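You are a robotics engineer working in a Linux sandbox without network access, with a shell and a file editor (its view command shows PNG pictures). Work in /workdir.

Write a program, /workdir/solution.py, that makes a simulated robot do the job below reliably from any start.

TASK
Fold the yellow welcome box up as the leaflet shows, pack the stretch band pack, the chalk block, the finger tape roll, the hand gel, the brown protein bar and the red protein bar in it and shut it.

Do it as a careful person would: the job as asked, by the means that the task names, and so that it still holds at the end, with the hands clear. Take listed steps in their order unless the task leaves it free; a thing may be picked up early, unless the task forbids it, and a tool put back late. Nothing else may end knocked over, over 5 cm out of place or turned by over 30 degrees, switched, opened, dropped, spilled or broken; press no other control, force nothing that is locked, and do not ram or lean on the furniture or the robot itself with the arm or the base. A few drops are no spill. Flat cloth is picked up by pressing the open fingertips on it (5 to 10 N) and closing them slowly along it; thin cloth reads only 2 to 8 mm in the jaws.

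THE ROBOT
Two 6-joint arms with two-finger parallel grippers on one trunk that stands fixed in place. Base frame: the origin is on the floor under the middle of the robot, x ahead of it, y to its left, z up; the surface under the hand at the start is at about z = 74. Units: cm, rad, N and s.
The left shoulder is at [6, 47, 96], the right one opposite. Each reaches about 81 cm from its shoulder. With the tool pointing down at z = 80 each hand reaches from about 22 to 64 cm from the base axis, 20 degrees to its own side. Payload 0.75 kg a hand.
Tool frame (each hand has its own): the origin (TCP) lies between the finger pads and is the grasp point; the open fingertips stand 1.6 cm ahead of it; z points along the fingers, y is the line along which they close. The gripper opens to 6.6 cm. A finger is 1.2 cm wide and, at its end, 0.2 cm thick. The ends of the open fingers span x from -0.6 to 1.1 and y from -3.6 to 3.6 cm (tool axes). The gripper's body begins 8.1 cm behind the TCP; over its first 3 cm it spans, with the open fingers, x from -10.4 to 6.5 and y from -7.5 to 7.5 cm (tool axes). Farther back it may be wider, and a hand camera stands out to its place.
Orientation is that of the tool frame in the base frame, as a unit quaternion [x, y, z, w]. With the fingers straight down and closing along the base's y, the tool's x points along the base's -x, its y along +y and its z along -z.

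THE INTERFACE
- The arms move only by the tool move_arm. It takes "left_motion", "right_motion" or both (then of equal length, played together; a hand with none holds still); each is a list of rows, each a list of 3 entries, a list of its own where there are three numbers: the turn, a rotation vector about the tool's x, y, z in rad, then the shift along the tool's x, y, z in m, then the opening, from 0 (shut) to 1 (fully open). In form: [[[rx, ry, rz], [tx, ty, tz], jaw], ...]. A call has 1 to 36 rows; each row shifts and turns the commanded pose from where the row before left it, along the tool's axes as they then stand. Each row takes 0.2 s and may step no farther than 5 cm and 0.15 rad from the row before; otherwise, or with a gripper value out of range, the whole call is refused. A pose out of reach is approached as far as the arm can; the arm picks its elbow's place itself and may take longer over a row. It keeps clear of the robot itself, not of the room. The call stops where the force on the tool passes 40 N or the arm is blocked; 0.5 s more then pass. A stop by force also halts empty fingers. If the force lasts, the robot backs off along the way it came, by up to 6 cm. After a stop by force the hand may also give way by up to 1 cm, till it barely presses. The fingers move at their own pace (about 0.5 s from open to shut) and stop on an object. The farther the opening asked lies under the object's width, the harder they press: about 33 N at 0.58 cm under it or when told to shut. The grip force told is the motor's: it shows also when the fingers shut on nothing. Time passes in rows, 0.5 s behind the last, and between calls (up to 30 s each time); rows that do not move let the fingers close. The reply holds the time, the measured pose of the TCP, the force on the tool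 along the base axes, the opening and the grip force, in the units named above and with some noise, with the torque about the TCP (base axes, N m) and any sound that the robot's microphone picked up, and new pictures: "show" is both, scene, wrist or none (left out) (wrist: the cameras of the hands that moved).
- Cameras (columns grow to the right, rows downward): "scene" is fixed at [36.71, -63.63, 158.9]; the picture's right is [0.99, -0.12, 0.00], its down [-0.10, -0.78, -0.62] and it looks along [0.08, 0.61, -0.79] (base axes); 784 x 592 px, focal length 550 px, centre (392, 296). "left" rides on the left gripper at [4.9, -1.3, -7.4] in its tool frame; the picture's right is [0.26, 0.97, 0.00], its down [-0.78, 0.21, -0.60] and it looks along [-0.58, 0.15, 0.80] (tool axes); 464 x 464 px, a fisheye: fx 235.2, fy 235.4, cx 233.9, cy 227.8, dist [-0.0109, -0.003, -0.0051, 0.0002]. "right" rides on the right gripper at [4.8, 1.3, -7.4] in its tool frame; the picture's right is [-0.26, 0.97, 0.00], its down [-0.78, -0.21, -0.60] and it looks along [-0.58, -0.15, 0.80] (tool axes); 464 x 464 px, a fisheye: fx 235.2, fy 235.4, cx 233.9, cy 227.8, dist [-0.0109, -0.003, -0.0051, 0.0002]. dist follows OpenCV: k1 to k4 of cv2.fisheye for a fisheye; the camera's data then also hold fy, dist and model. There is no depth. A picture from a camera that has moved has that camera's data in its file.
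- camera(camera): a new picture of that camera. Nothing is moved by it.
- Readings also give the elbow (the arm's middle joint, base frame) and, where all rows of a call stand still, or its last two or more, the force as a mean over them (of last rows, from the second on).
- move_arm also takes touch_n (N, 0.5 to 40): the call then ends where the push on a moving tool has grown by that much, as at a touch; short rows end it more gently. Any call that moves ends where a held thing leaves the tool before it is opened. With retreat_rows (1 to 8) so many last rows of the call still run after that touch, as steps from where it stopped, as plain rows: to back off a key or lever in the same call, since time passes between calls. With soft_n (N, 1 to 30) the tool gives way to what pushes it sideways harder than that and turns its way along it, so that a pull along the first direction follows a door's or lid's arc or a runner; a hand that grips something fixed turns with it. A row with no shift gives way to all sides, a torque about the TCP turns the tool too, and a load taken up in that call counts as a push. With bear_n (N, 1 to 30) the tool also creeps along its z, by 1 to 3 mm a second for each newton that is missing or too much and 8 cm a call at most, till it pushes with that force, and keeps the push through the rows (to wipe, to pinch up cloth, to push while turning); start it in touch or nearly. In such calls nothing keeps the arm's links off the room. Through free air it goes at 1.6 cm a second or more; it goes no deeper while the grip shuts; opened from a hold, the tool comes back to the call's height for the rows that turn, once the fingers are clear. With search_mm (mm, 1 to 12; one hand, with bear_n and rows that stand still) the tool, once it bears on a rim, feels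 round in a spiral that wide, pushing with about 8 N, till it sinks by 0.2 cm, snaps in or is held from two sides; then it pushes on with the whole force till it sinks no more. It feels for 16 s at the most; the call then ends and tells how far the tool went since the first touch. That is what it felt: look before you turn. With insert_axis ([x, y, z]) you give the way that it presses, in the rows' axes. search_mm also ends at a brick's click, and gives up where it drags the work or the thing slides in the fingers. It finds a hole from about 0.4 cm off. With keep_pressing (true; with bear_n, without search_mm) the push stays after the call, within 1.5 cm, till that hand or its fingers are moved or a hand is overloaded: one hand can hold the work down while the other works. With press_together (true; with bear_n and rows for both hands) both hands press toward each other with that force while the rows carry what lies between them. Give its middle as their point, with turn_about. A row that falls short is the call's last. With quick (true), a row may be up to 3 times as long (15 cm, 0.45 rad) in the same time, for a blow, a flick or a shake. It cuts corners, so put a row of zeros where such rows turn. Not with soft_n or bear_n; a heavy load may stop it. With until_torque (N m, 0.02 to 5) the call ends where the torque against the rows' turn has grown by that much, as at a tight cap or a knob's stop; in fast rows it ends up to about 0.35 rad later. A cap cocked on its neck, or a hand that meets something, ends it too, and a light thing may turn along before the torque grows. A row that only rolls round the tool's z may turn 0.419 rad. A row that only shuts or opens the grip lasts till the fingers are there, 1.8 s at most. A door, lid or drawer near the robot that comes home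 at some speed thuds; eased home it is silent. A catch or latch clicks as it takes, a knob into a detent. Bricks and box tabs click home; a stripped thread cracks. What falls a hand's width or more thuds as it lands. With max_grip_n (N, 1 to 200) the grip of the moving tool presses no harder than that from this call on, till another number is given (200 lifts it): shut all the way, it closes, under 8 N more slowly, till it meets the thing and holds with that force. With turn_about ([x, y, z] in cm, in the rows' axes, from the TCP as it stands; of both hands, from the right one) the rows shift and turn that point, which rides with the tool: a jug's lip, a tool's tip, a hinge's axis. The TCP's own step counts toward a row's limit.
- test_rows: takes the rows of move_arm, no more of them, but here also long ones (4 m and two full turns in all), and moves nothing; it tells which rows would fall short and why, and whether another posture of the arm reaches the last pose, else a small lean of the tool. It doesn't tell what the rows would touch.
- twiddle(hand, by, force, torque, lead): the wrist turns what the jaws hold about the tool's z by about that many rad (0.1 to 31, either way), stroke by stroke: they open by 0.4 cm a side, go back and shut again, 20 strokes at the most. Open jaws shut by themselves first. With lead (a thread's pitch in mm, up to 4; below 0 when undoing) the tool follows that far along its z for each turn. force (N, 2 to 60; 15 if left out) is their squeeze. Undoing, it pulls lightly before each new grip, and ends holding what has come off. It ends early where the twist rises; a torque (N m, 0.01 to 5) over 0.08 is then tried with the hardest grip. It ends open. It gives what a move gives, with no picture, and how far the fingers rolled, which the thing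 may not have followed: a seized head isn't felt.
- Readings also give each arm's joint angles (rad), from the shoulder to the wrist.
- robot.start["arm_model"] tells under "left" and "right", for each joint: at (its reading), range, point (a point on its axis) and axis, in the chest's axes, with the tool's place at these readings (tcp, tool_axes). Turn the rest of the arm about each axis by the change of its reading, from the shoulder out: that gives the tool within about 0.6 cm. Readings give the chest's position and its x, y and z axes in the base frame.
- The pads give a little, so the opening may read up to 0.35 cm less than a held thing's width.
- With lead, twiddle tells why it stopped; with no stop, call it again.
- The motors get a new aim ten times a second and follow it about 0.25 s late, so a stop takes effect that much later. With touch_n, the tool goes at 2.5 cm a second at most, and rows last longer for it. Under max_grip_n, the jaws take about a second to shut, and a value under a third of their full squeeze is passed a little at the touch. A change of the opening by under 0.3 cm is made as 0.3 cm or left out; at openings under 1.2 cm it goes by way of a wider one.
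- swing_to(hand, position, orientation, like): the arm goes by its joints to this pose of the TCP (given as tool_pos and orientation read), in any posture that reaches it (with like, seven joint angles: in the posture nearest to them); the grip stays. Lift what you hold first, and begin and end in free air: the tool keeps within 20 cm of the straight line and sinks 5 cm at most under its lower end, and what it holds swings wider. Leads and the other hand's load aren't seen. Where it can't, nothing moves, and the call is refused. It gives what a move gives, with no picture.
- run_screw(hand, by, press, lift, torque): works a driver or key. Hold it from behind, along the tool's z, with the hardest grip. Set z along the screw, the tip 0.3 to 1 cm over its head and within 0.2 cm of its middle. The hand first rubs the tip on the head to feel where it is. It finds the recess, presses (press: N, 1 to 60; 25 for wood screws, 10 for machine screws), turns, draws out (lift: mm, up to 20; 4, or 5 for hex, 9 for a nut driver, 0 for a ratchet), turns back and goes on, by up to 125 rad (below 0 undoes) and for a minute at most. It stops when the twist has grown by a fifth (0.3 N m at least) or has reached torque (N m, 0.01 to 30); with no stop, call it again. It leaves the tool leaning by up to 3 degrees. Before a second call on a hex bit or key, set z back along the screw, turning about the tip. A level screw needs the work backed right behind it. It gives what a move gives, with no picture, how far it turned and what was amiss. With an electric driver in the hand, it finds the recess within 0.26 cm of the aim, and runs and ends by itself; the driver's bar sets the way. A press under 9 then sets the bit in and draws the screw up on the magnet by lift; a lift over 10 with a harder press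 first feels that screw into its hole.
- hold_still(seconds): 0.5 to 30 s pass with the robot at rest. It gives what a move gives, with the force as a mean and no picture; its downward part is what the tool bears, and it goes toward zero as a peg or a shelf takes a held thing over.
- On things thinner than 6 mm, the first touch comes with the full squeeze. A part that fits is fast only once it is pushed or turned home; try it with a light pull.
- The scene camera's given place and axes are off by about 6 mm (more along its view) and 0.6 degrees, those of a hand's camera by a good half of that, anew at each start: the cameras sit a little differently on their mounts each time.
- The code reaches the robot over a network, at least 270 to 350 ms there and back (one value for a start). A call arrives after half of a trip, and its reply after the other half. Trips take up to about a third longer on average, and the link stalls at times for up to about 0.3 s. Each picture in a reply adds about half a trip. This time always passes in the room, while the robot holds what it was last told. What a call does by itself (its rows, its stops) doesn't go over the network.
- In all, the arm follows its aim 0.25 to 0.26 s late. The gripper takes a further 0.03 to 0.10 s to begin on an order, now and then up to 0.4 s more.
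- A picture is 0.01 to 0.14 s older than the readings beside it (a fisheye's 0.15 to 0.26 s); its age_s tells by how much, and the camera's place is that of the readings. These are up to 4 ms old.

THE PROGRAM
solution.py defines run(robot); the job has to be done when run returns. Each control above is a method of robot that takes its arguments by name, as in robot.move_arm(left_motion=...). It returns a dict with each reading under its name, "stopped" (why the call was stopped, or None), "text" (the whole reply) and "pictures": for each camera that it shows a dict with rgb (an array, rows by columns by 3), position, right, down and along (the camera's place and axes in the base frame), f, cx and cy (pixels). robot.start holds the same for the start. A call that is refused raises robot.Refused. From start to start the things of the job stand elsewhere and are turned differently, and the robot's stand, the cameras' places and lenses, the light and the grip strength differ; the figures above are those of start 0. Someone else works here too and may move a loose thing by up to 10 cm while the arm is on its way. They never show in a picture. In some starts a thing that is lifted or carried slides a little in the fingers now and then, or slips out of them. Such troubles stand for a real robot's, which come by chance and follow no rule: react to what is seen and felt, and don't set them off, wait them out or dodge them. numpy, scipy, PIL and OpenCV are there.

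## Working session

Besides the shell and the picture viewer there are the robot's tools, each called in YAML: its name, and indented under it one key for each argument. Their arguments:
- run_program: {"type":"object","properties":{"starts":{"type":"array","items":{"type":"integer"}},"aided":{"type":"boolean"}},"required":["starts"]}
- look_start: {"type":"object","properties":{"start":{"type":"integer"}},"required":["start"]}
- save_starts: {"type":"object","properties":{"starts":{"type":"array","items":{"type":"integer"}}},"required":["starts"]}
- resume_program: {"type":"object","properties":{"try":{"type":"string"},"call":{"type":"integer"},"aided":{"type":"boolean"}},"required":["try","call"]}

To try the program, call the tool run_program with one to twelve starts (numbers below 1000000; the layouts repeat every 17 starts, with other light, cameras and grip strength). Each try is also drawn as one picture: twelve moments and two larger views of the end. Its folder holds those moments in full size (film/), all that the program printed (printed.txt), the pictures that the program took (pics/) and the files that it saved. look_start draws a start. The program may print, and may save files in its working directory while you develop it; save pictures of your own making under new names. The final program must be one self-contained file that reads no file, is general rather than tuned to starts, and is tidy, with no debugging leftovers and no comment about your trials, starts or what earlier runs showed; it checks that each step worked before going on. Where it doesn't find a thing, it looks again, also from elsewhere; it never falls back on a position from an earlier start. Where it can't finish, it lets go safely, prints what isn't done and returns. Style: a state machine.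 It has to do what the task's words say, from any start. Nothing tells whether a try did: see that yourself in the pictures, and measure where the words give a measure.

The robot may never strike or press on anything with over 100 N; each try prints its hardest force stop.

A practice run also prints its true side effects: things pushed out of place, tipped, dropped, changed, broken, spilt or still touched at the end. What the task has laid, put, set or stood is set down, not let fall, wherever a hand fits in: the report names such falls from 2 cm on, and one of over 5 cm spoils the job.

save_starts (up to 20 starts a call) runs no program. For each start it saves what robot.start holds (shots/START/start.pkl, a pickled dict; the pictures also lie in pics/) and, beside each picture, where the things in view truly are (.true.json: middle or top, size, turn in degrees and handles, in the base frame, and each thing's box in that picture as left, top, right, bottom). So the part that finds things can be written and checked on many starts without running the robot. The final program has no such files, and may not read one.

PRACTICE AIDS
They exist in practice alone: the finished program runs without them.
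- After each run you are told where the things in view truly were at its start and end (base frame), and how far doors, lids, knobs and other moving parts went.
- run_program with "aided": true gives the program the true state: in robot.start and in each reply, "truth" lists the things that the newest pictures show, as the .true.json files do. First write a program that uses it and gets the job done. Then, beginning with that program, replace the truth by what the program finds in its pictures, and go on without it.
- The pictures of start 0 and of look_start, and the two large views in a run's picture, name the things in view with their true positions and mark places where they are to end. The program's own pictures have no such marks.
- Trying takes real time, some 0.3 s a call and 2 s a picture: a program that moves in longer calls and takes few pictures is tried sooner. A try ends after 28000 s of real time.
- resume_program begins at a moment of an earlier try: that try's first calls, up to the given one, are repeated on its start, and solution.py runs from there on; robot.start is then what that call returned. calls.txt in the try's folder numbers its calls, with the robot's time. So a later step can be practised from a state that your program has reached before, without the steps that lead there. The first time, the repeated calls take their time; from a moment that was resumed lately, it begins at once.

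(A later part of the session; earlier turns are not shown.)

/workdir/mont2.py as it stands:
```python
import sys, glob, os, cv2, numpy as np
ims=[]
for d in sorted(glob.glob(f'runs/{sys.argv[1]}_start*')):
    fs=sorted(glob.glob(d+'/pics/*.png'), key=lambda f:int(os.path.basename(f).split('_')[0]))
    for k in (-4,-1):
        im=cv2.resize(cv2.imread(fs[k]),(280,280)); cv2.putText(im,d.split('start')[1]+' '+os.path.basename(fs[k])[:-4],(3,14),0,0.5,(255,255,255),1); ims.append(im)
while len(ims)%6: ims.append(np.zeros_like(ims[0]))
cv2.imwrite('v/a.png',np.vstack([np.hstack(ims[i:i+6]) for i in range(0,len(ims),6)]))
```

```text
truly, at the start (base frame, cm): yellow welcome box middle [48.1, -2.6, 74.1], turned -173.0 degrees; stretch band pack middle [48.2, 34.0, 75.0], turned -4.0 degrees; yellow welcome box inside top [48.2, -2.8, 74.3], turned -173.0 degrees; chalk block middle [46.3, 25.7, 75.1], turned -90.0 degrees; finger tape roll middle [58.4, 33.1, 75.2], turned -111.0 degrees; hand gel middle [54.7, 25.3, 75.0], turned 11.0 degrees; brown protein bar middle [35.7, 26.8, 74.9], turned 11.0 degrees; red protein bar middle [36.2, 33.7, 74.9], turned -3.0 degrees; yellow welcome box right side middle [34.8, -4.3, 74.1], turned to 0.0 degrees (shut 90.0, open 0.0); yellow welcome box right front ear middle [33.4, 6.9, 74.1], turned to -0.0 degrees (shut 90.0, open 0.0); yellow welcome box right back ear middle [36.3, -15.5, 74.1], turned to 0.0 degrees (shut 90.0, open 0.0); yellow welcome box front wall middle [46.7, 8.7, 74.1], turned to -0.0 degrees (shut 90.0, open 0.0); yellow welcome box wall top middle [46.3, 11.8, 74.1], turned to -0.0 degrees (shut 90.0, open 0.0); yellow welcome box back wall middle [49.6, -13.9, 74.1], turned to -0.0 degrees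 (shut 90.0, open 0.0); medium green plate middle [56.5, 44.9, 79.6], turned 0.0 degrees; yellow welcome box inner wall middle [45.9, 14.8, 74.1], turned to -0.0 degrees (shut 90.0, open 0.0)
truly, at the end (base frame, cm): yellow welcome box inside top [41.0, 5.0, 74.3], turned 180.0 degrees; yellow welcome box wall top middle [41.1, 13.5, 79.7], turned to 85.4 degrees (shut 90.0, open 0.0); yellow welcome box front wall middle [41.1, 13.9, 76.9], turned to 89.5 degrees (shut 90.0, open 0.0); yellow welcome box inner wall middle [41.1, 13.2, 77.0], turned to 93.8 degrees (shut 90.0, open 0.0); star collar middle [45.5, 46.0, 74.9], turned -56.0 degrees; yellow welcome box lid flap middle [41.1, 12.7, 76.7], turned to 85.4 degrees (shut 90.0, open 0.0); dumbbell bar middle [36.5, 52.0, 76.1], turned 89.0 degrees; small yellow plate middle [56.5, 40.5, 78.6], turned 0.0 degrees; medium green plate middle [56.5, 44.9, 79.6], turned 0.0 degrees; yellow welcome box right side middle [30.4, 5.2, 76.9], turned to 89.9 degrees (shut 90.0, open 0.0); yellow welcome box right lid wing middle [30.9, 4.8, 77.2], turned to 91.3 degrees (shut 90.0, open 0.0); yellow welcome box lid middle [41.0, 4.5, 79.3], turned to 94.4 degrees (shut 90.0, open 0.0); large red plate middle [56.5, 49.3, 80.3], turned 0.0 degrees; star collar middle [45.5, 57.0, 74.9], turned -90.0 degrees; yellow welcome box back wall middle [41.0, -3.6, 76.9], turned to 87.9 degrees (shut 90.0, open 0.0); large red plate middle [56.5, 53.7, 80.3], turned 0.0 degrees
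truly, parts that move: yellow welcome box right side turns from 90 (shut) to 0 (open) degrees: 0 at the start, 0 to 152.1 on the way, 89.9 at the end; yellow welcome box right front ear turns from 90 (shut) to 0 (open) degrees: -0 at the start, -48.9 to 150.3 on the way, 89.6 at the end; yellow welcome box right back ear turns from 90 (shut) to 0 (open) degrees: 0 at the start, -48.9 to 148.5 on the way, 89.5 at the end; yellow welcome box front wall turns from 90 (shut) to 0 (open) degrees: -0 at the start, -0.1 to 90.4 on the way, 89.5 at the end; yellow welcome box wall top turns from 90 (shut) to 0 (open) degrees: -0 at the start, -0 to 98.4 on the way, 85.4 at the end; yellow welcome box back wall turns from 90 (shut) to 0 (open) degrees: -0 at the start, -0.1 to 90.4 on the way, 87.9 at the end; yellow welcome box inner wall turns from 90 (shut) to 0 (open) degrees: -0 at the start, -0 to 109.1 on the way, 93.8 at the end; yellow welcome box right lid wing turns from 90 (shut) to 0 (open) degrees: 0 at the start, 0 to 155.4 on the way, 91.3 at the end
The box is folded, packed and shut.

start 225: the program ran to its end; ended at 1150 s after 475 calls; force stops 0; side effects: none; picture: runs/133_start225/film.png
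truly, at the start (base frame, cm): yellow welcome box middle [41.6, -0.7, 74.1], turned -153.0 degrees; stretch band pack middle [45.7, 34.3, 75.0], turned 7.0 degrees; yellow welcome box inside top [41.7, -0.9, 74.3], turned -153.0 degrees; chalk block middle [45.3, 26.7, 75.1], turned -86.0 degrees; finger tape roll middle [56.2, 34.0, 75.2], turned -110.0 degrees; hand gel middle [54.9, 24.8, 75.0], turned -5.0 degrees; brown protein bar middle [32.7, 25.2, 74.9], turned 7.0 degrees; red protein bar middle [34.0, 33.0, 74.9], turned -22.0 degrees; yellow welcome box right front ear middle [24.6, 3.3, 74.1], turned to -0.0 degrees (shut 90.0, open 0.0); yellow welcome box right side middle [29.6, -6.7, 74.1], turned to 0.0 degrees (shut 90.0, open 0.0); yellow welcome box front wall middle [36.5, 9.5, 74.1], turned to -0.0 degrees (shut 90.0, open 0.0); yellow welcome box wall top middle [35.1, 12.2, 74.1], turned to -0.0 degrees (shut 90.0, open 0.0); yellow welcome box inner wall middle [33.8, 15.0, 74.1], turned to -0.0 degrees (shut 90.0, open 0.0); star collar middle [45.5, 46.0, 74.9], turned -56.0 degrees; dumbbell bar middle [36.5, 52.0, 76.1], turned 89.0 degrees; small yellow plate middle [56.5, 40.5, 78.6], turned 0.0 degrees
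truly, at the end (base frame, cm): yellow welcome box inside top [39.7, 3.5, 74.3], turned 180.0 degrees; yellow welcome box wall top middle [39.7, 12.0, 79.7], turned to 84.4 degrees (shut 90.0, open 0.0); yellow welcome box front wall middle [39.7, 12.4, 76.9], turned to 89.5 degrees (shut 90.0, open 0.0); yellow welcome box inner wall middle [39.7, 11.7, 77.0], turned to 94.9 degrees (shut 90.0, open 0.0); yellow welcome box lid flap middle [39.7, 11.2, 77.3], turned to 87.5 degrees (shut 90.0, open 0.0); small yellow plate middle [56.5, 40.5, 78.6], turned 0.0 degrees; medium green plate middle [56.5, 44.9, 79.6], turned 0.0 degrees; large red plate middle [56.5, 49.3, 80.3], turned 0.0 degrees; yellow welcome box back wall middle [39.7, -5.1, 76.9], turned to 87.7 degrees (shut 90.0, open 0.0); yellow welcome box right lid wing middle [29.5, 3.3, 77.5], turned to 90.8 degrees (shut 90.0, open 0.0); yellow welcome box right side middle [29.1, 3.7, 76.9], turned to 90.0 degrees (shut 90.0, open 0.0); yellow welcome box lid middle [39.7, 3.0, 79.7], turned to 92.2 degrees (shut 90.0, open 0.0); large red plate middle [56.5, 53.7, 80.3], turned 0.0 degrees; yellow welcome box left side middle [50.3, 3.7, 76.9], turned to 91.1 degrees (shut 90.0, open 0.0); medium green plate middle [56.5, 58.1, 79.6], turned 0.0 degrees; small yellow plate middle [56.5, 62.5, 78.6], turned 0.0 degrees
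truly, parts that move: yellow welcome box right front ear turns from 90 (shut) to 0 (open) degrees: -0 at the start, -51.4 to 149.7 on the way, 89.6 at the end; yellow welcome box right side turns from 90 (shut) to 0 (open) degrees: 0 at the start, 0 to 152.7 on the way, 90 at the end; yellow welcome box front wall turns from 90 (shut) to 0 (open) degrees: -0 at the start, -0.1 to 90.4 on the way, 89.5 at the end; yellow welcome box wall top turns from 90 (shut) to 0 (open) degrees: -0 at the start, -0 to 97.5 on the way, 84.4 at the end; yellow welcome box inner wall turns from 90 (shut) to 0 (open) degrees: -0 at the start, -0 to 110.4 on the way, 94.9 at the end; yellow welcome box right lid wing turns from 90 (shut) to 0 (open) degrees: 0 at the start, 0 to 154.1 on the way, 90.8 at the end; yellow welcome box right back ear turns from 90 (shut) to 0 (open) degrees: 0 at the start, -51.4 to 150.4 on the way, 89.5 at the end; yellow welcome box lid turns from 90 (shut) to 0 (open) degrees: 0 at the start, -0.1 to 92.2 on the way, 92.2 at the end
pack: the finger tape roll has moved
The box is folded, packed and shut.

start 226: the program ran to its end; ended at 1093 s after 451 calls; force stops 0; side effects: none; picture: runs/133_start226/film.png
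truly, at the start (base frame, cm): yellow welcome box middle [40.0, -4.3, 74.1], turned 168.0 degrees; stretch band pack middle [46.5, 35.3, 75.0], turned 10.0 degrees; yellow welcome box inside top [39.9, -4.4, 74.3], turned 168.0 degrees; chalk block middle [46.5, 26.7, 75.1], turned -87.0 degrees; finger tape roll middle [61.1, 31.6, 75.2], turned -87.0 degrees; hand gel middle [58.2, 21.5, 75.0], turned -4.0 degrees; brown protein bar middle [35.2, 24.2, 74.9], turned 15.0 degrees; red protein bar middle [34.9, 33.4, 74.9], turned 27.0 degrees; medium green plate middle [56.5, 44.9, 79.6], turned 0.0 degrees; large red plate middle [56.5, 49.3, 80.3], turned 0.0 degrees; small yellow plate middle [56.5, 40.5, 78.6], turned 0.0 degrees; yellow welcome box right side middle [26.8, -1.6, 74.1], turned to 0.0 degrees (shut 90.0, open 0.0); star collar middle [45.5, 46.0, 74.9], turned -56.0 degrees; large red plate middle [56.5, 53.7, 80.3], turned 0.0 degrees; dumbbell bar middle [36.5, 52.0, 76.1], turned 89.0 degrees; yellow welcome box front wall middle [42.3, 6.9, 74.1], turned to -0.0 degrees (shut 90.0, open 0.0)
truly, at the end (base frame, cm): yellow welcome box inside top [40.8, 4.2, 74.3], turned 180.0 degrees; yellow welcome box wall top middle [40.8, 12.7, 79.7], turned to 85.7 degrees (shut 90.0, open 0.0); yellow welcome box front wall middle [40.8, 13.0, 76.9], turned to 89.5 degrees (shut 90.0, open 0.0); star collar middle [45.5, 46.0, 74.9], turned -56.0 degrees; yellow welcome box inner wall middle [40.8, 12.3, 77.0], turned to 93.5 degrees (shut 90.0, open 0.0); dumbbell bar middle [36.5, 52.0, 76.1], turned 89.0 degrees; yellow welcome box lid flap middle [40.8, 11.8, 76.7], turned to 85.4 degrees (shut 90.0, open 0.0); small yellow plate middle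 [56.5, 40.5, 78.6], turned 0.0 degrees; medium green plate middle [56.5, 44.9, 79.6], turned 0.0 degrees; yellow welcome box right side middle [30.1, 4.4, 76.9], turned to 89.9 degrees (shut 90.0, open 0.0); large red plate middle [56.5, 49.3, 80.3], turned 0.0 degrees; yellow welcome box right lid wing middle [30.6, 3.9, 77.2], turned to 91.3 degrees (shut 90.0, open 0.0); yellow welcome box lid middle [40.8, 3.6, 79.3], turned to 94.4 degrees (shut 90.0, open 0.0); yellow welcome box back wall middle [40.7, -4.4, 76.9], turned to 87.8 degrees (shut 90.0, open 0.0); star collar middle [45.5, 57.0, 74.9], turned -90.0 degrees; large red plate middle [56.5, 53.7, 80.3], turned 0.0 degrees
truly, parts that move: yellow welcome box right side turns from 90 (shut) to 0 (open) degrees: 0 at the start, 0 to 155.5 on the way, 89.9 at the end; yellow welcome box front wall turns from 90 (shut) to 0 (open) degrees: -0 at the start, -0.1 to 90 on the way, 89.5 at the end; yellow welcome box lid flap turns from 90 (shut) to 0 (open) degrees: 0 at the start, 0 to 121.7 on the way, 85.4 at the end; yellow welcome box lid turns from 90 (shut) to 0 (open) degrees: 0 at the start, 0 to 94.5 on the way, 94.4 at the end; yellow welcome box right lid wing turns from 90 (shut) to 0 (open) degrees: 0 at the start, 0 to 154.9 on the way, 91.3 at the end; yellow welcome box left lid wing turns from 90 (shut) to 0 (open) degrees: 0 at the start, 0 to 158.8 on the way, 93.6 at the end; yellow welcome box back wall turns from 90 (shut) to 0 (open) degrees: -0 at the start, -0.1 to 90.4 on the way, 87.8 at the end; yellow welcome box right back ear turns from 90 (shut) to 0 (open) degrees: 0 at the start, -60.7 to 149.2 on the way, 89.5 at the end
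The box is folded, packed and shut.

start 227: the program ran to its end; ended at 2286 s after 1008 calls; force stops 8, the hardest at 52 N; side effects: none; picture: runs/133_start227/film.png
truly, at the start (base frame, cm): yellow welcome box middle [27.8, -27.5, 74.1], turned 130.0 degrees; stretch band pack middle [58.0, 0.4, 75.0], turned -52.0 degrees; yellow welcome box inside top [27.7, -27.6, 74.3], turned 130.0 degrees; chalk block middle [53.7, -7.7, 75.1], turned -145.0 degrees; finger tape roll middle [64.0, -9.6, 75.2], turned -128.0 degrees; hand gel middle [52.1, -18.4, 75.0], turned -43.0 degrees; brown protein bar middle [38.8, -1.3, 74.9], turned -34.0 degrees; red protein bar middle [45.5, 1.5, 74.9], turned -38.0 degrees; box leaflet middle [59.5, -46.1, 87.3], turned -146.0 degrees; yellow welcome box left side middle [36.4, -37.7, 74.1], turned to 0.0 degrees (shut 90.0, open 0.0); yellow welcome box left front ear middle [45.0, -30.5, 74.1], turned to -0.0 degrees (shut 90.0, open 0.0); yellow welcome box right front ear middle [27.8, -10.0, 74.1], turned to -0.0 degrees (shut 90.0, open 0.0); yellow welcome box left back ear middle [27.8, -45.0, 74.1], turned to 0.0 degrees (shut 90.0, open 0.0); yellow welcome box front wall middle [36.5, -20.1, 74.1], turned to -0.0 degrees (shut 90.0, open 0.0); yellow welcome box wall top middle [38.9, -18.1, 74.1], turned to -0.0 degrees (shut 90.0, open 0.0); yellow welcome box inner wall middle [41.2, -16.2, 74.1], turned to -0.0 degrees (shut 90.0, open 0.0)
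truly, at the end (base frame, cm): yellow welcome box middle [36.8, -5.0, 74.2], turned -176.0 degrees; stretch band pack middle [65.2, 31.2, 75.0], turned 7.0 degrees; yellow welcome box inside top [36.9, -5.2, 74.3], turned -176.0 degrees; chalk block middle [39.5, -74.3, 75.1], turned 136.0 degrees; finger tape roll middle [34.2, -69.5, 75.2], turned 159.0 degrees; hand gel middle [29.3, -64.7, 75.0], turned -44.0 degrees; brown protein bar middle [58.4, 24.0, 74.9], turned 5.0 degrees; red protein bar middle [52.4, 18.4, 74.9], turned 6.0 degrees; yellow welcome box lid flap middle [38.9, -37.8, 74.2], turned to 0.5 degrees (shut 90.0, open 0.0); yellow welcome box right lid wing middle [25.9, -28.4, 74.2], turned to 1.0 degrees (shut 90.0, open 0.0); yellow welcome box lid middle [38.2, -27.3, 74.1], turned to 0.0 degrees (shut 90.0, open 0.0); yellow welcome box wall top middle [36.0, 8.7, 74.8], turned to 154.5 degrees (shut 90.0, open 0.0); yellow welcome box front wall middle [36.1, 6.4, 74.4], turned to 5.0 degrees (shut 90.0, open 0.0); yellow welcome box inner wall middle [36.2, 5.7, 74.8], turned to 21.3 degrees (shut 90.0, open 0.0); yellow welcome box left lid wing middle [50.6, -26.9, 74.2], turned to 0.9 degrees (shut 90.0, open 0.0); yellow welcome box back wall middle [37.5, -16.4, 74.2], turned to -0.1 degrees (shut 90.0, open 0.0)
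truly, parts that move: yellow welcome box left side turns from 90 (shut) to 0 (open) degrees: 0 at the start, 0 to 154.2 on the way, 88.2 at the end; yellow welcome box left front ear turns from 90 (shut) to 0 (open) degrees: -0 at the start, -56.1 to 151 on the way, 114.6 at the end; yellow welcome box right front ear turns from 90 (shut) to 0 (open) degrees: -0 at the start, -56.3 to 150.7 on the way, 114.7 at the end; yellow welcome box left back ear turns from 90 (shut) to 0 (open) degrees: 0 at the start, -56 to 148.9 on the way, 86.5 at the end; yellow welcome box front wall turns from 90 (shut) to 0 (open) degrees: -0 at the start, -0.1 to 90.6 on the way, 5 at the end; yellow welcome box wall top turns from 90 (shut) to 0 (open) degrees: -0 at the start, -0.2 to 155.1 on the way, 154.5 at the end; yellow welcome box inner wall turns from 90 (shut) to 0 (open) degrees: -0 at the start, -0 to 25.5 on the way, 21.3 at the end; yellow welcome box right side turns from 90 (shut) to 0 (open) degrees: 0 at the start, 0 to 154.2 on the way, 88.4 at the end
lock_front: the box is not seen as expected
roll_front: the front wall springs open again
lock_front: the box has moved
roll_front: the box has moved
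roll_front: the box has moved
roll_front: the front wall springs open again
raise_front: the jaws miss the wall
lock_front: the box has moved
roll_front: the front wall springs open again
raise_front: the jaws miss the wall
raise_front: the jaws miss the wall
raise_front: the jaws miss the wall
raise_front: the jaws miss the wall
raise_front: the jaws miss the wall
Not done: the box is not folded up; the stretch band pack is not packed; the chalk block is not packed; the finger tape roll is not packed; the hand gel is not packed; the brown protein bar is not packed; the red protein bar is not packed; the lid is not shut

start 228: the program ran to its end; ended at 1182 s after 496 calls; force stops 1, the hardest at 40 N; side effects: none; picture: runs/133_start228/film.png
truly, at the start (base frame, cm): yellow welcome box middle [43.3, -2.3, 74.1], turned -161.0 degrees; stretch band pack middle [45.7, 35.3, 75.0], turned -3.0 degrees; yellow welcome box inside top [43.4, -2.5, 74.3], turned -161.0 degrees; chalk block middle [46.3, 26.9, 75.1], turned -69.0 degrees; finger tape roll middle [57.0, 33.7, 75.2], turned -85.0 degrees; hand gel middle [55.7, 24.5, 75.0], turned -15.0 degrees; brown protein bar middle [32.2, 24.2, 74.9], turned -3.0 degrees; red protein bar middle [33.2, 32.2, 74.9], turned 8.0 degrees; star collar middle [45.5, 46.0, 74.9], turned -56.0 degrees; small yellow plate middle [56.5, 40.5, 78.6], turned 0.0 degrees; medium green plate middle [56.5, 44.9, 79.6], turned 0.0 degrees; dumbbell bar middle [36.5, 52.0, 76.1], turned 89.0 degrees; large red plate middle [56.5, 49.3, 80.3], turned 0.0 degrees; yellow welcome box right side middle [30.7, -6.7, 74.1], turned to 0.0 degrees (shut 90.0, open 0.0); yellow welcome box right front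 ear middle [27.0, 3.9, 74.1], turned to -0.0 degrees (shut 90.0, open 0.0); large red plate middle [56.5, 53.7, 80.3], turned 0.0 degrees
truly, at the end (base frame, cm): yellow welcome box inside top [41.3, 3.2, 74.3], turned -180.0 degrees; yellow welcome box wall top middle [41.3, 11.7, 79.7], turned to 84.5 degrees (shut 90.0, open 0.0); star collar middle [45.5, 46.0, 74.9], turned -56.0 degrees; yellow welcome box front wall middle [41.3, 12.0, 76.9], turned to 89.5 degrees (shut 90.0, open 0.0); dumbbell bar middle [36.5, 52.0, 76.1], turned 89.0 degrees; yellow welcome box inner wall middle [41.3, 11.3, 77.0], turned to 94.7 degrees (shut 90.0, open 0.0); yellow welcome box lid flap middle [41.3, 10.9, 77.3], turned to 87.5 degrees (shut 90.0, open 0.0); small yellow plate middle [56.5, 40.5, 78.6], turned 0.0 degrees; medium green plate middle [56.5, 44.9, 79.6], turned 0.0 degrees; large red plate middle [56.5, 49.3, 80.3], turned 0.0 degrees; yellow welcome box back wall middle [41.4, -5.4, 76.9], turned to 87.7 degrees (shut 90.0, open 0.0); yellow welcome box right lid wing middle [31.2, 2.9, 77.5], turned to 92.8 degrees (shut 90.0, open 0.0); yellow welcome box right side middle [30.7, 3.3, 76.9], turned to 89.8 degrees (shut 90.0, open 0.0); yellow welcome box lid middle [41.3, 2.6, 79.6], turned to 92.3 degrees (shut 90.0, open 0.0); star collar middle [45.5, 57.0, 74.9], turned -90.0 degrees; large red plate middle [56.5, 53.7, 80.3], turned 0.0 degrees
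truly, parts that move: yellow welcome box right side turns from 90 (shut) to 0 (open) degrees: 0 at the start, 0 to 151 on the way, 89.8 at the end; yellow welcome box right front ear turns from 90 (shut) to 0 (open) degrees: -0 at the start, -45.1 to 149.8 on the way, 89.6 at the end; yellow welcome box right lid wing turns from 90 (shut) to 0 (open) degrees: 0 at the start, 0 to 157.5 on the way, 92.8 at the end; yellow welcome box right back ear turns from 90 (shut) to 0 (open) degrees: 0 at the start, -45 to 149.3 on the way, 89.5 at the end; yellow welcome box lid turns from 90 (shut) to 0 (open) degrees: 0 at the start, 0 to 92.3 on the way, 92.3 at the end; yellow welcome box lid flap turns from 90 (shut) to 0 (open) degrees: 0 at the start, 0 to 119.2 on the way, 87.5 at the end; yellow welcome box back wall turns from 90 (shut) to 0 (open) degrees: -0 at the start, -0.1 to 90.5 on the way, 87.7 at the end; yellow welcome box front wall turns from 90 (shut) to 0 (open) degrees: -0 at the start, -0.1 to 90.5 on the way, 89.5 at the end
crease_sides: an arm was stopped: stopped in row 3 (right hand): the force on the tool passed its limit at 40 N (the readings are from after the stop); the commanded pose is now the measured one
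pack: the stretch band pack has moved
The box is folded, packed and shut.

start 229: the program ran to its end; ended at 1077 s after 443 calls; force stops 0; side effects: none; picture: runs/133_start229/film.png
truly, at the start (base frame, cm): yellow welcome box middle [43.6, -0.5, 74.1], turned 166.0 degrees; stretch band pack middle [48.9, 32.4, 75.0], turned -4.0 degrees; yellow welcome box inside top [43.5, -0.6, 74.3], turned 166.0 degrees; chalk block middle [46.0, 25.7, 75.1], turned -91.0 degrees; finger tape roll middle [63.7, 31.4, 75.2], turned -91.0 degrees; hand gel middle [55.2, 24.8, 75.0], turned -8.0 degrees; brown protein bar middle [32.6, 24.9, 74.9], turned 7.0 degrees; red protein bar middle [35.8, 32.0, 74.9], turned -12.0 degrees; dumbbell bar middle [36.5, 52.0, 76.1], turned 89.0 degrees; star collar middle [45.5, 46.0, 74.9], turned -56.0 degrees; small yellow plate middle [56.5, 40.5, 78.6], turned 0.0 degrees; yellow welcome box right side middle [30.6, 2.8, 74.1], turned to 0.0 degrees (shut 90.0, open 0.0); medium green plate middle [56.5, 44.9, 79.6], turned 0.0 degrees; yellow welcome box right front ear middle [33.3, 13.7, 74.1], turned to -0.0 degrees (shut 90.0, open 0.0); yellow welcome box right back ear middle [27.9, -8.2, 74.1], turned to 0.0 degrees (shut 90.0, open 0.0); large red plate middle [56.5, 49.3, 80.3], turned 0.0 degrees
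truly, at the end (base frame, cm): yellow welcome box inside top [40.9, 4.3, 74.3], turned 180.0 degrees; yellow welcome box wall top middle [41.0, 12.8, 79.7], turned to 84.8 degrees (shut 90.0, open 0.0); star collar middle [45.5, 46.0, 74.9], turned -56.0 degrees; yellow welcome box front wall middle [41.0, 13.1, 76.9], turned to 89.5 degrees (shut 90.0, open 0.0); dumbbell bar middle [36.5, 52.0, 76.1], turned 89.0 degrees; yellow welcome box inner wall middle [41.0, 12.4, 77.0], turned to 94.4 degrees (shut 90.0, open 0.0); yellow welcome box lid flap middle [41.0, 11.9, 76.7], turned to 85.5 degrees (shut 90.0, open 0.0); yellow welcome box right side middle [30.3, 4.5, 76.9], turned to 89.9 degrees (shut 90.0, open 0.0); yellow welcome box right lid wing middle [30.8, 4.0, 77.2], turned to 91.2 degrees (shut 90.0, open 0.0); yellow welcome box lid middle [40.9, 3.7, 79.3], turned to 94.4 degrees (shut 90.0, open 0.0); yellow welcome box back wall middle [40.9, -4.3, 76.9], turned to 87.8 degrees (shut 90.0, open 0.0); star collar middle [45.5, 57.0, 74.9], turned -90.0 degrees; large red plate middle [56.5, 53.7, 80.3], turned 0.0 degrees; yellow welcome box left lid wing middle [51.0, 3.9, 77.2], turned to 93.6 degrees (shut 90.0, open 0.0); yellow welcome box left side middle [51.5, 4.4, 76.9], turned to 91.1 degrees (shut 90.0, open 0.0); star knob middle [25.0, -70.0, 82.4], turned -180.0 degrees
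truly, parts that move: yellow welcome box right side turns from 90 (shut) to 0 (open) degrees: 0 at the start, 0 to 154.6 on the way, 89.9 at the end; yellow welcome box right front ear turns from 90 (shut) to 0 (open) degrees: -0 at the start, -57.5 to 149.3 on the way, 89.6 at the end; yellow welcome box right back ear turns from 90 (shut) to 0 (open) degrees: 0 at the start, -57.5 to 150.1 on the way, 89.5 at the end; yellow welcome box lid flap turns from 90 (shut) to 0 (open) degrees: 0 at the start, 0 to 118.6 on the way, 85.5 at the end; yellow welcome box lid turns from 90 (shut) to 0 (open) degrees: 0 at the start, 0 to 94.4 on the way, 94.4 at the end; yellow welcome box right lid wing turns from 90 (shut) to 0 (open) degrees: 0 at the start, 0 to 155.5 on the way, 91.2 at the end; yellow welcome box left lid wing turns from 90 (shut) to 0 (open) degrees: 0 at the start, 0 to 159.2 on the way, 93.6 at the end; yellow welcome box back wall turns from 90 (shut) to 0 (open) degrees: -0 at the start, -0.1 to 90.4 on the way, 87.8 at the end
The box is folded, packed and shut.
```

```bash
cd /workdir && python3 mont2.py 133 && ls runs/133_start227 runs/133_start227/film runs/133_start227/pics | head -120 && cat runs/133_start227/printed.txt
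```

```text
runs/133_start227:
calls.txt
film
film.png
pics
printed.txt
solution.py

runs/133_start227/film:
00_0s.png
01_49s.png
02_119s.png
03_195s.png
04_313s.png
05_500s.png
06_768s.png
07_951s.png
08_1176s.png
09_1446s.png
10_1872s.png
11_2286s.png

runs/133_start227/pics:
000_left.json
000_left.png
000_right.json
000_right.png
000_scene.json
000_scene.png
001_scene.json
001_scene.png
010_left.json
010_left.png
013_left.json
013_left.png
016_left.json
016_left.png
019_left.json
019_left.png
023_right.json
023_right.png
026_right.json
026_right.png
029_right.json
029_right.png
032_right.json
032_right.png
035_right.json
035_right.png
039_left.json
039_left.png
041_left.json
041_left.png
044_left.json
044_left.png
049_left.json
049_left.png
055_left.json
055_left.png
065_left.json
065_left.png
068_left.json
068_left.png
070_left.json
070_left.png
075_left.json
075_left.png
081_left.json
081_left.png
091_left.json
091_left.png
093_right.json
093_right.png
096_right.json
096_right.png
099_right.json
099_right.png
1001_right.json
1001_right.png
1006_left.json
1006_left.png
1021_left.json
1021_left.png
1026_left.json
1026_left.png
1028_left.json
1028_left.png
1036_left.json
1036_left.png
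1038_left.json
1038_left.png
103_right.json
103_right.png
1046_left.json
1046_left.png
1048_left.json
1048_left.png
1057_left.json
1057_left.png
1059_left.json
1059_left.png
1068_left.json
1068_left.png
1070_left.json
1070_left.png
109_right.json
109_right.png
118_right.json
118_right.png
121_right.json
121_right.png
123_right.json
123_right.png
127_right.json
127_right.png
134_right.json
134_right.png
142_right.json
142_right.png
145_right.json
lock_front: the box is not seen as expected
roll_front: the front wall springs open again
lock_front: the box has moved
roll_front: the box has moved
roll_front: the box has moved
roll_front: the front wall springs open again
raise_front: the jaws miss the wall
lock_front: the box has moved
roll_front: the front wall springs open again
raise_front: the jaws miss the wall
raise_front: the jaws miss the wall
raise_front: the jaws miss the wall
raise_front: the jaws miss the wall
raise_front: the jaws miss the wall
Not done: the box is not folded up; the stretch band pack is not packed; the chalk block is not packed; the finger tape roll is not packed; the hand gel is not packed; the brown protein bar is not packed; the red protein bar is not packed; the lid is not shut
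```

View /workdir/v/a.png

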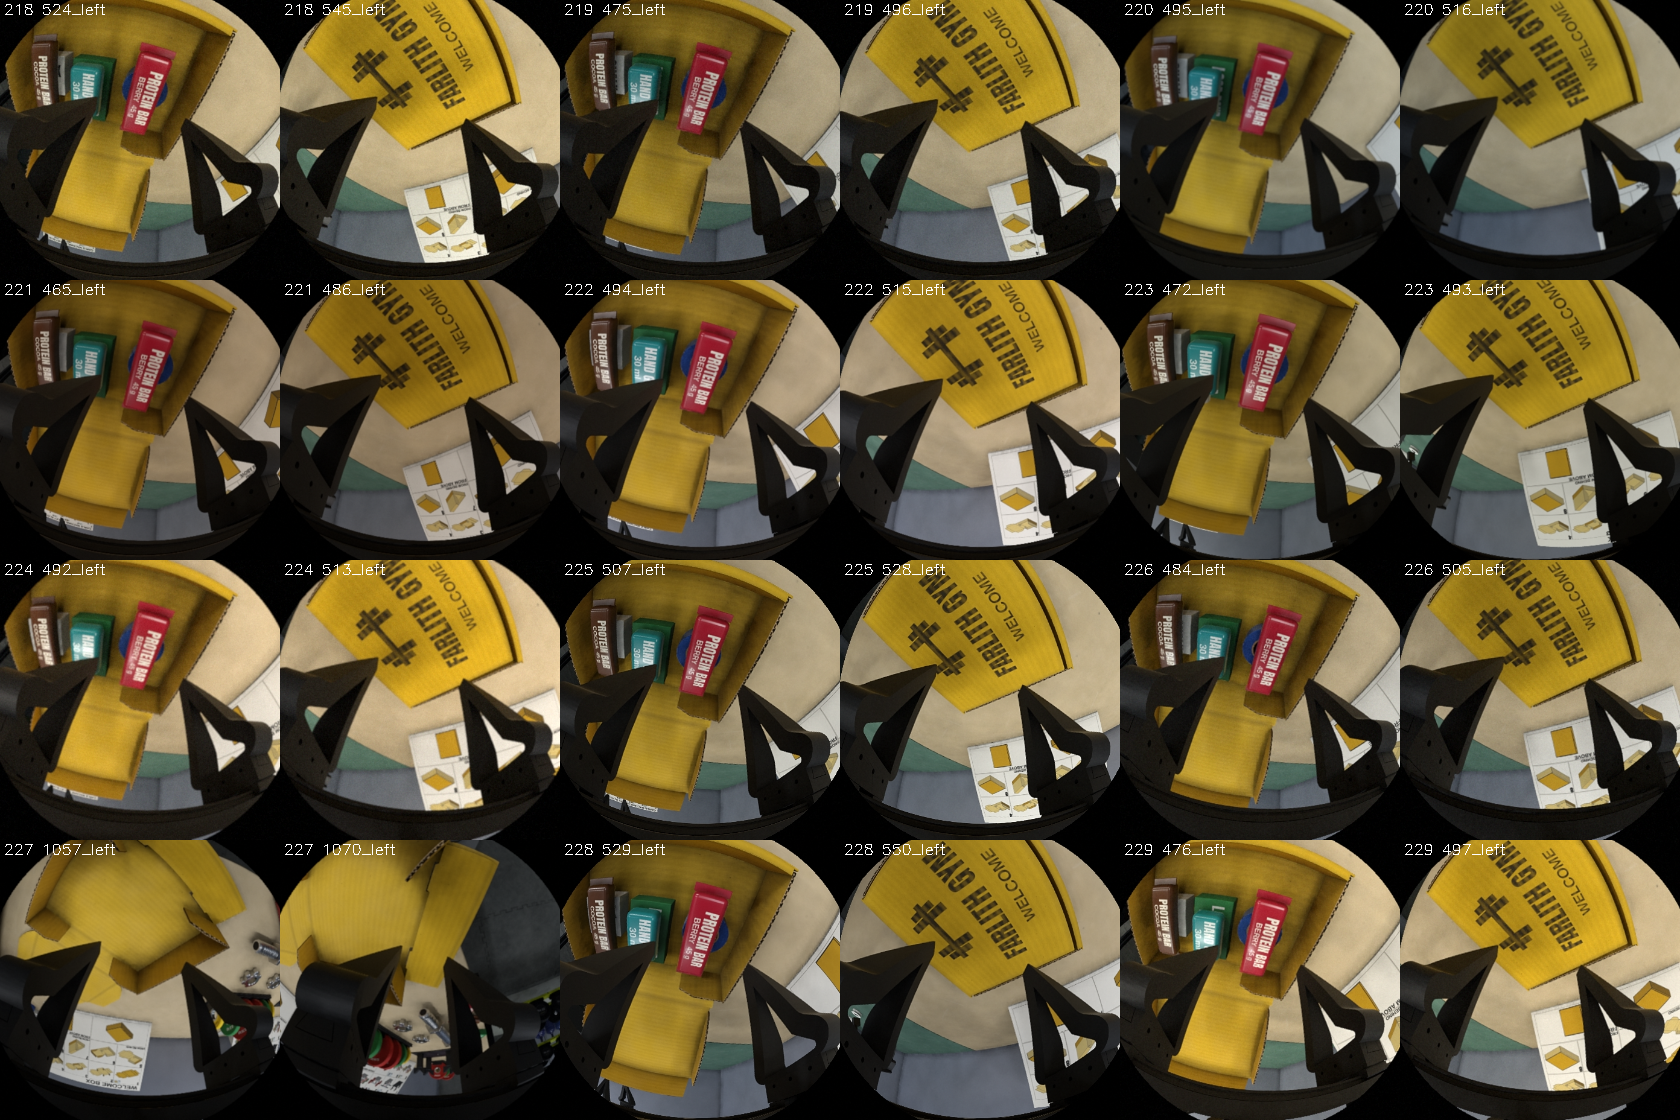

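View /workdir/runs/133_start227/film.png

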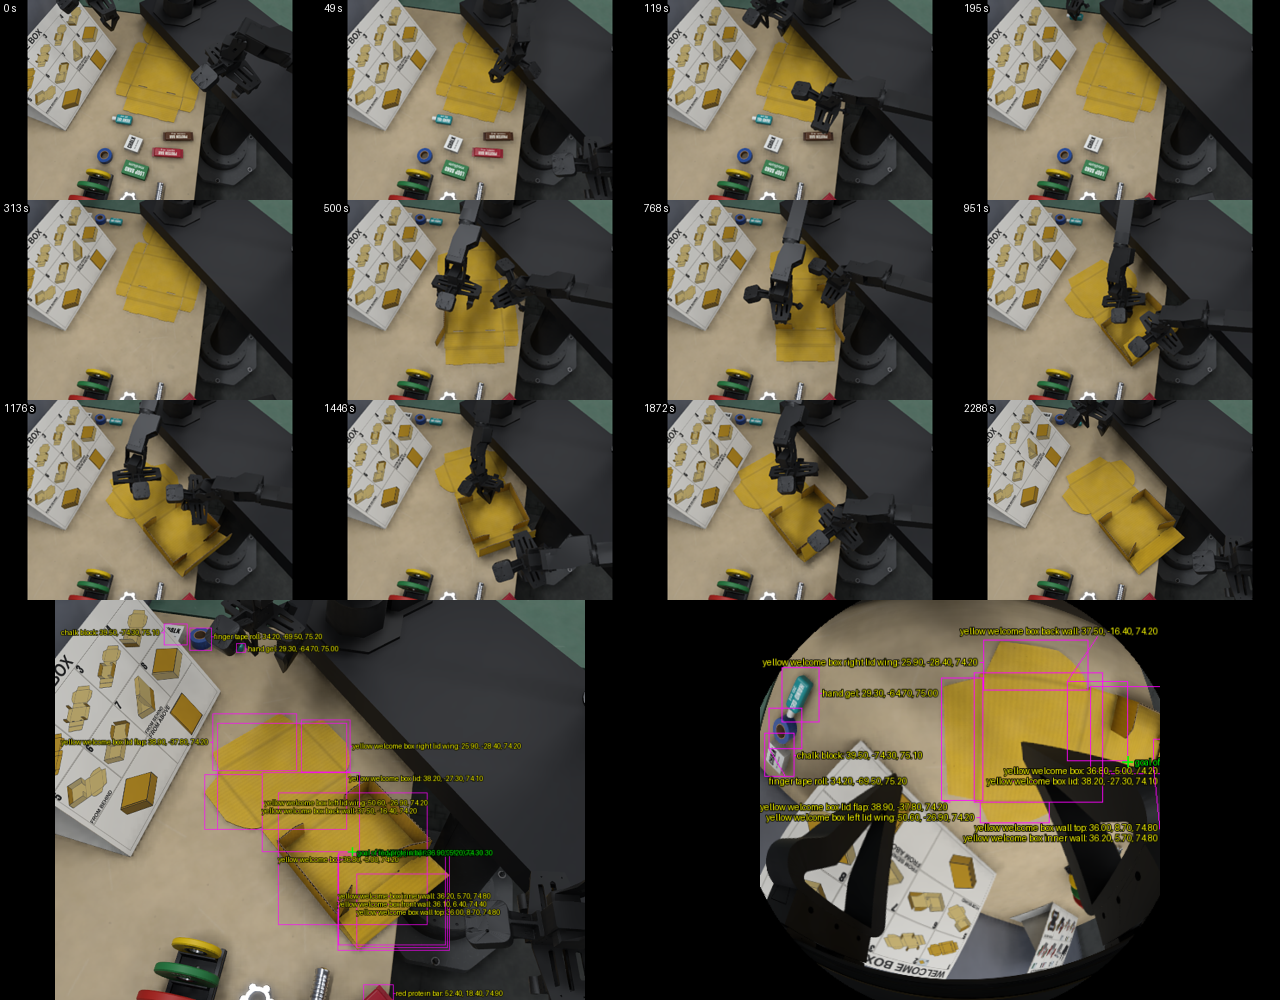

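```bash
cd /workdir && wc -l dev/*.py && cat dev/job.py
```

```text
    73 dev/base0.py
    54 dev/bench.py
   130 dev/box.py
   147 dev/dbg.py
    27 dev/e1.py
    35 dev/e10.py
    29 dev/e11.py
    20 dev/e12.py
    11 dev/e2.py
    24 dev/e3.py
     7 dev/e4.py
    11 dev/e5.py
    17 dev/e6.py
    12 dev/e7.py
    13 dev/e8.py
    20 dev/e9.py
   636 dev/hands.py
   207 dev/hands_old1.py
   580 dev/hands_old10.py
   273 dev/hands_old2.py
   321 dev/hands_old3.py
   390 dev/hands_old4.py
   490 dev/hands_old5.py
   524 dev/hands_old6.py
   556 dev/hands_old7.py
   562 dev/hands_old8.py
   580 dev/hands_old9.py
   222 dev/job.py
    24 dev/kin0.py
   301 dev/motion.py
    72 dev/p1.py
   249 dev/packer.py
   129 dev/packer_old1.py
   186 dev/packer_old2.py
   189 dev/packer_old3.py
   200 dev/packer_old4.py
   210 dev/plan.py
    70 dev/prim0.py
   252 dev/sight.py
   233 dev/sight_old1.py
   102 dev/things.py
    71 dev/things_old1.py
    72 dev/things_old2.py
    96 dev/things_old3.py
    26 dev/x1.py
    19 dev/x2.py
    20 dev/x3.py
     3 dev/x4.py
    19 dev/x5.py
     2 dev/x6.py
     6 dev/x7.py
    11 dev/y1.py
    16 dev/y2.py
  8549 total


TRIES, SETBACKS = 5, 25
EAR_SPLAY = -20.0


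class Job:
    """The state machine: each state does one step, checks it, and gives the state that follows."""

    def __init__(self, robot):
        self.robot = robot
        self.hands = Packer(robot)
        self.left, self.right = self.hands.left, self.hands.right
        self.state = self.find_blank
        self.peaks = {'far side': 153, 'near side': 153, 'front': 100, 'tuck': 112, 'far wing': 155, 'near wing': 156}
        self.calibrated = self.locked = False
        self.unsure = None

    @property
    def folds(self):
        return self.hands.box.folds

    def run(self):
        in_a_row = in_all = 0
        while self.state:
            try:
                if in_a_row:
                    self.recover()
                self.state, in_a_row = self.state(), 0
            except (Setback, self.robot.Refused, ValueError, cv2.error) as trouble:
                in_a_row, in_all = in_a_row + 1, in_all + 1
                print(f'{self.state.__name__}: {trouble}')
                if in_a_row >= TRIES or in_all == SETBACKS:
                    self.state = None if self.state == self.give_up else self.give_up
                    in_a_row = TRIES - 2

    def let_go(self):
        hands = self.hands
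        if hands.set_down:
            hands.rig.go(hands.set_down[0], Pose(jaw=0.0), rest=3)
            hands.put_down()
        for arm in sorted(hands.rig.arms, key=lambda arm: arm is hands.holder):
            if arm.jaw < 1 and arm.opening > 0.1:
                hands.rig.go(arm, Pose(jaw=3.0), rest=2, max_grip_n=200)
            hands.lift(arm)

    def recover(self):
        """Get both hands clear and look afresh."""
        hands = self.hands
        self.let_go()
        hands.overviews.clear()
        hands.placed = None
        if self.calibrated and self.state != self.give_up:
            hands.survey(*(self.unsure or (hands.nearer(hands.box(0, 6)), 0, 2)))

    def go_to_station(self, name):
        """Bring the card to the place for a fold; gives the arm that makes it."""
        arm, place = self.hands.bench.stations[name]
        self.hands.place(place)
        return getattr(self, arm)

    def find_blank(self):
        hands = self.hands
        hands.seek_blank()
        hands.take_bench(min(BENCHES, key=lambda bench: apart(bench.own(hands.box.p), Bench.MIDDLE)))
        return self.calibrate

    def calibrate(self):
        try:
            self.hands.calibrate()
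        except Setback:
            self.hands.seek_blank()
            raise
        self.calibrated = True
        return self.clear_bench if self.hands.bench.strips else self.crease_sides

    def clear_bench(self):
        """Put the things out of the card's way, in the reverse order of packing."""
        hands = self.hands
        for thing in reversed(THINGS):
            if thing not in hands.waiting:
                hands.put_aside(thing, *hands.seek(thing))
                return self.clear_bench
        hands.overviews.clear()
        return self.fetch_blank

    def fetch_blank(self):
        """The arms' errors change with their posture, so they are measured again where the folding is done."""
        self.go_to_station('far side')
        self.hands.calibrate()
        return self.crease_sides

    def crease(self, name, alongs, panel, wanted, seen_from, **how):
        """Fold a flap and see that it stays folded far enough; if not, the next try takes it farther."""
        arm = self.go_to_station(name)
        self.unsure = (arm, *seen_from, [name])
        self.hands.fold_flap(arm, name, alongs, panel, self.peaks[name], **how)
        self.hands.survey(*self.unsure)
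        if self.folds[name] < wanted:
            self.peaks[name] += min((wanted + 3 - self.folds[name]) * 1.3, 8) * (self.folds[name] > wanted - 25)
            raise Setback(f'the {name} springs back too far')
        self.unsure = None

    def crease_sides(self):
        """A side stays up only if it goes far over, which turned-in ears would block; so the sides are creased first."""
        for name, u in (('far side', 4), ('near side', -4)):
            if self.folds[name] < 79:
                self.crease(name, [3, 5, 0], 'base', 79, (u, 0), press=6, dwell=10)
                self.hands.note_folds(dict.fromkeys(carried_by(name)[1:], EAR_SPLAY))
                return self.crease_sides
        return self.turn_ears

    def turn_ears(self):
        for name in self.hands.bench.stations:
            if name.endswith(' ear') and self.folds[name] < 80:
                arm = self.go_to_station(name)
                self.unsure = (arm, 0, 0, [name])
                self.hands.turn_ear(arm, name, 150)
                self.hands.locate(self.hands.view(arm), [name])
                if self.folds[name] < 80:
                    raise Setback(f'the {name} is not turned in')
                self.unsure = None
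                return self.turn_ears
        return self.raise_front

    def raise_front(self):
        self.crease('front', [0, 2, -2], 'base', 25, (0, 8), slant=20)
        return self.roll_front

    def roll_front(self):
        if self.folds['front'] < 25:
            return self.raise_front
        if self.folds['front'] < 80:
            self.unsure = (self.left, 0, 6, ['front'], [dict(self.folds), ROLLED_UP, SPRUNG_OPEN, HALF_ROLLED])
            if not self.hands.lies_near(self.hands.bench.stations['rim'][1], 3.5):
                self.go_to_station('rim')
            self.hands.roll_front(self.left)
            self.hands.survey(*self.unsure)
            if self.folds['front'] < 80:
                raise Setback('the front wall springs open again')
        return self.lock_front

    def lock_front(self):
        """The rim is pressed down; if both tabs have not clicked home by then, the wall is squeezed and pressed again."""
        hands = self.hands
        if self.folds['front'] < 80:
            return self.roll_front
        hands.note_folds(ROLLED_UP)
        hands.press_rim(self.left)
        if hands.rig.clicks < 2:
            hands.clamp_again(self.left)
            hands.press_rim(self.left)
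        if hands.rig.clicks < 2:
            raise Setback('the front wall is not locked')
        self.locked, self.unsure = True, None
        return self.crease_lid_flaps

    def crease_lid_flaps(self):
        for name, alongs, wanted, seen_from, hold, dwell in (('tuck', [3, 5, 1], 55, (0, -26), 32, 3),
                                                             ('far wing', [-1.8, 0], 88, (3, -22), 28, 10),
                                                             ('near wing', [1.8, 0], 88, (-3, -22), 28, 10)):
            if self.folds[name] < wanted:
                self.crease(name, alongs, 'lid', wanted, seen_from, hold=hold, dwell=dwell)
                return self.crease_lid_flaps
        return self.raise_back

    def raise_back(self):
        hands = self.hands
        if self.folds['back'] < 12:
            hands.place(hands.bench.packing_place)
        self.unsure = (self.left, 0, 0, ['back'])
        hands.raise_back(self.right)
        hands.park(self.right)
        hands.survey(*self.unsure)
        if self.folds['back'] < 25:
            raise Setback('the back wall does not stay up')
        self.unsure = None
        return self.pack

    def pack(self):
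        hands = self.hands
        for thing in THINGS:
            if thing not in hands.packed:
                lying, views = hands.seek(thing)
                if hands.make_room(thing, lying):
                    lying, views = hands.seek(thing)
                arm = hands.nearer(lying.p)
                hands.carry(arm, thing, lying, hands.choose_grasp(arm, thing, lying, views))
                if not hands.is_packed(arm, thing):
                    raise Setback(f'the {thing.name} does not lie at its place in the box')
                hands.packed.append(thing)
                return self.pack
        return self.shut_lid

    def shut_lid(self):
        hands = self.hands
        self.unsure = (self.left, 0, 3, ['back', 'lid', 'back', 'lid'])
        if self.folds['lid'] < 5:
            hands.survey(self.left, 0, 2, ['back'])
        if self.folds['back'] + self.folds['lid'] < 160:
            hands.place(hands.bench.packing_place)
            hands.tuck_lid_in(self.left, self.right)
        down = hands.press_lid(self.left)
        hands.rig.wait(5)
        hands.survey(*self.unsure)
        if not down or self.folds['back'] + self.folds['lid'] < 175:
            raise Setback('the lid does not stay shut')
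        return self.finish

    def finish(self):
        self.hands.park_both()
        print('The box is folded, packed and shut.')

    def give_up(self):
        missing = [thing.name for thing in THINGS if thing not in self.hands.packed]
        print('Not done:', '; '.join(['the box is not folded up'] * (not self.locked)
                                     + [f'the {name} is not packed' for name in missing] + ['the lid is not shut']))
        self.hands.park_both()


def run(robot):
    Job(robot).run()
```

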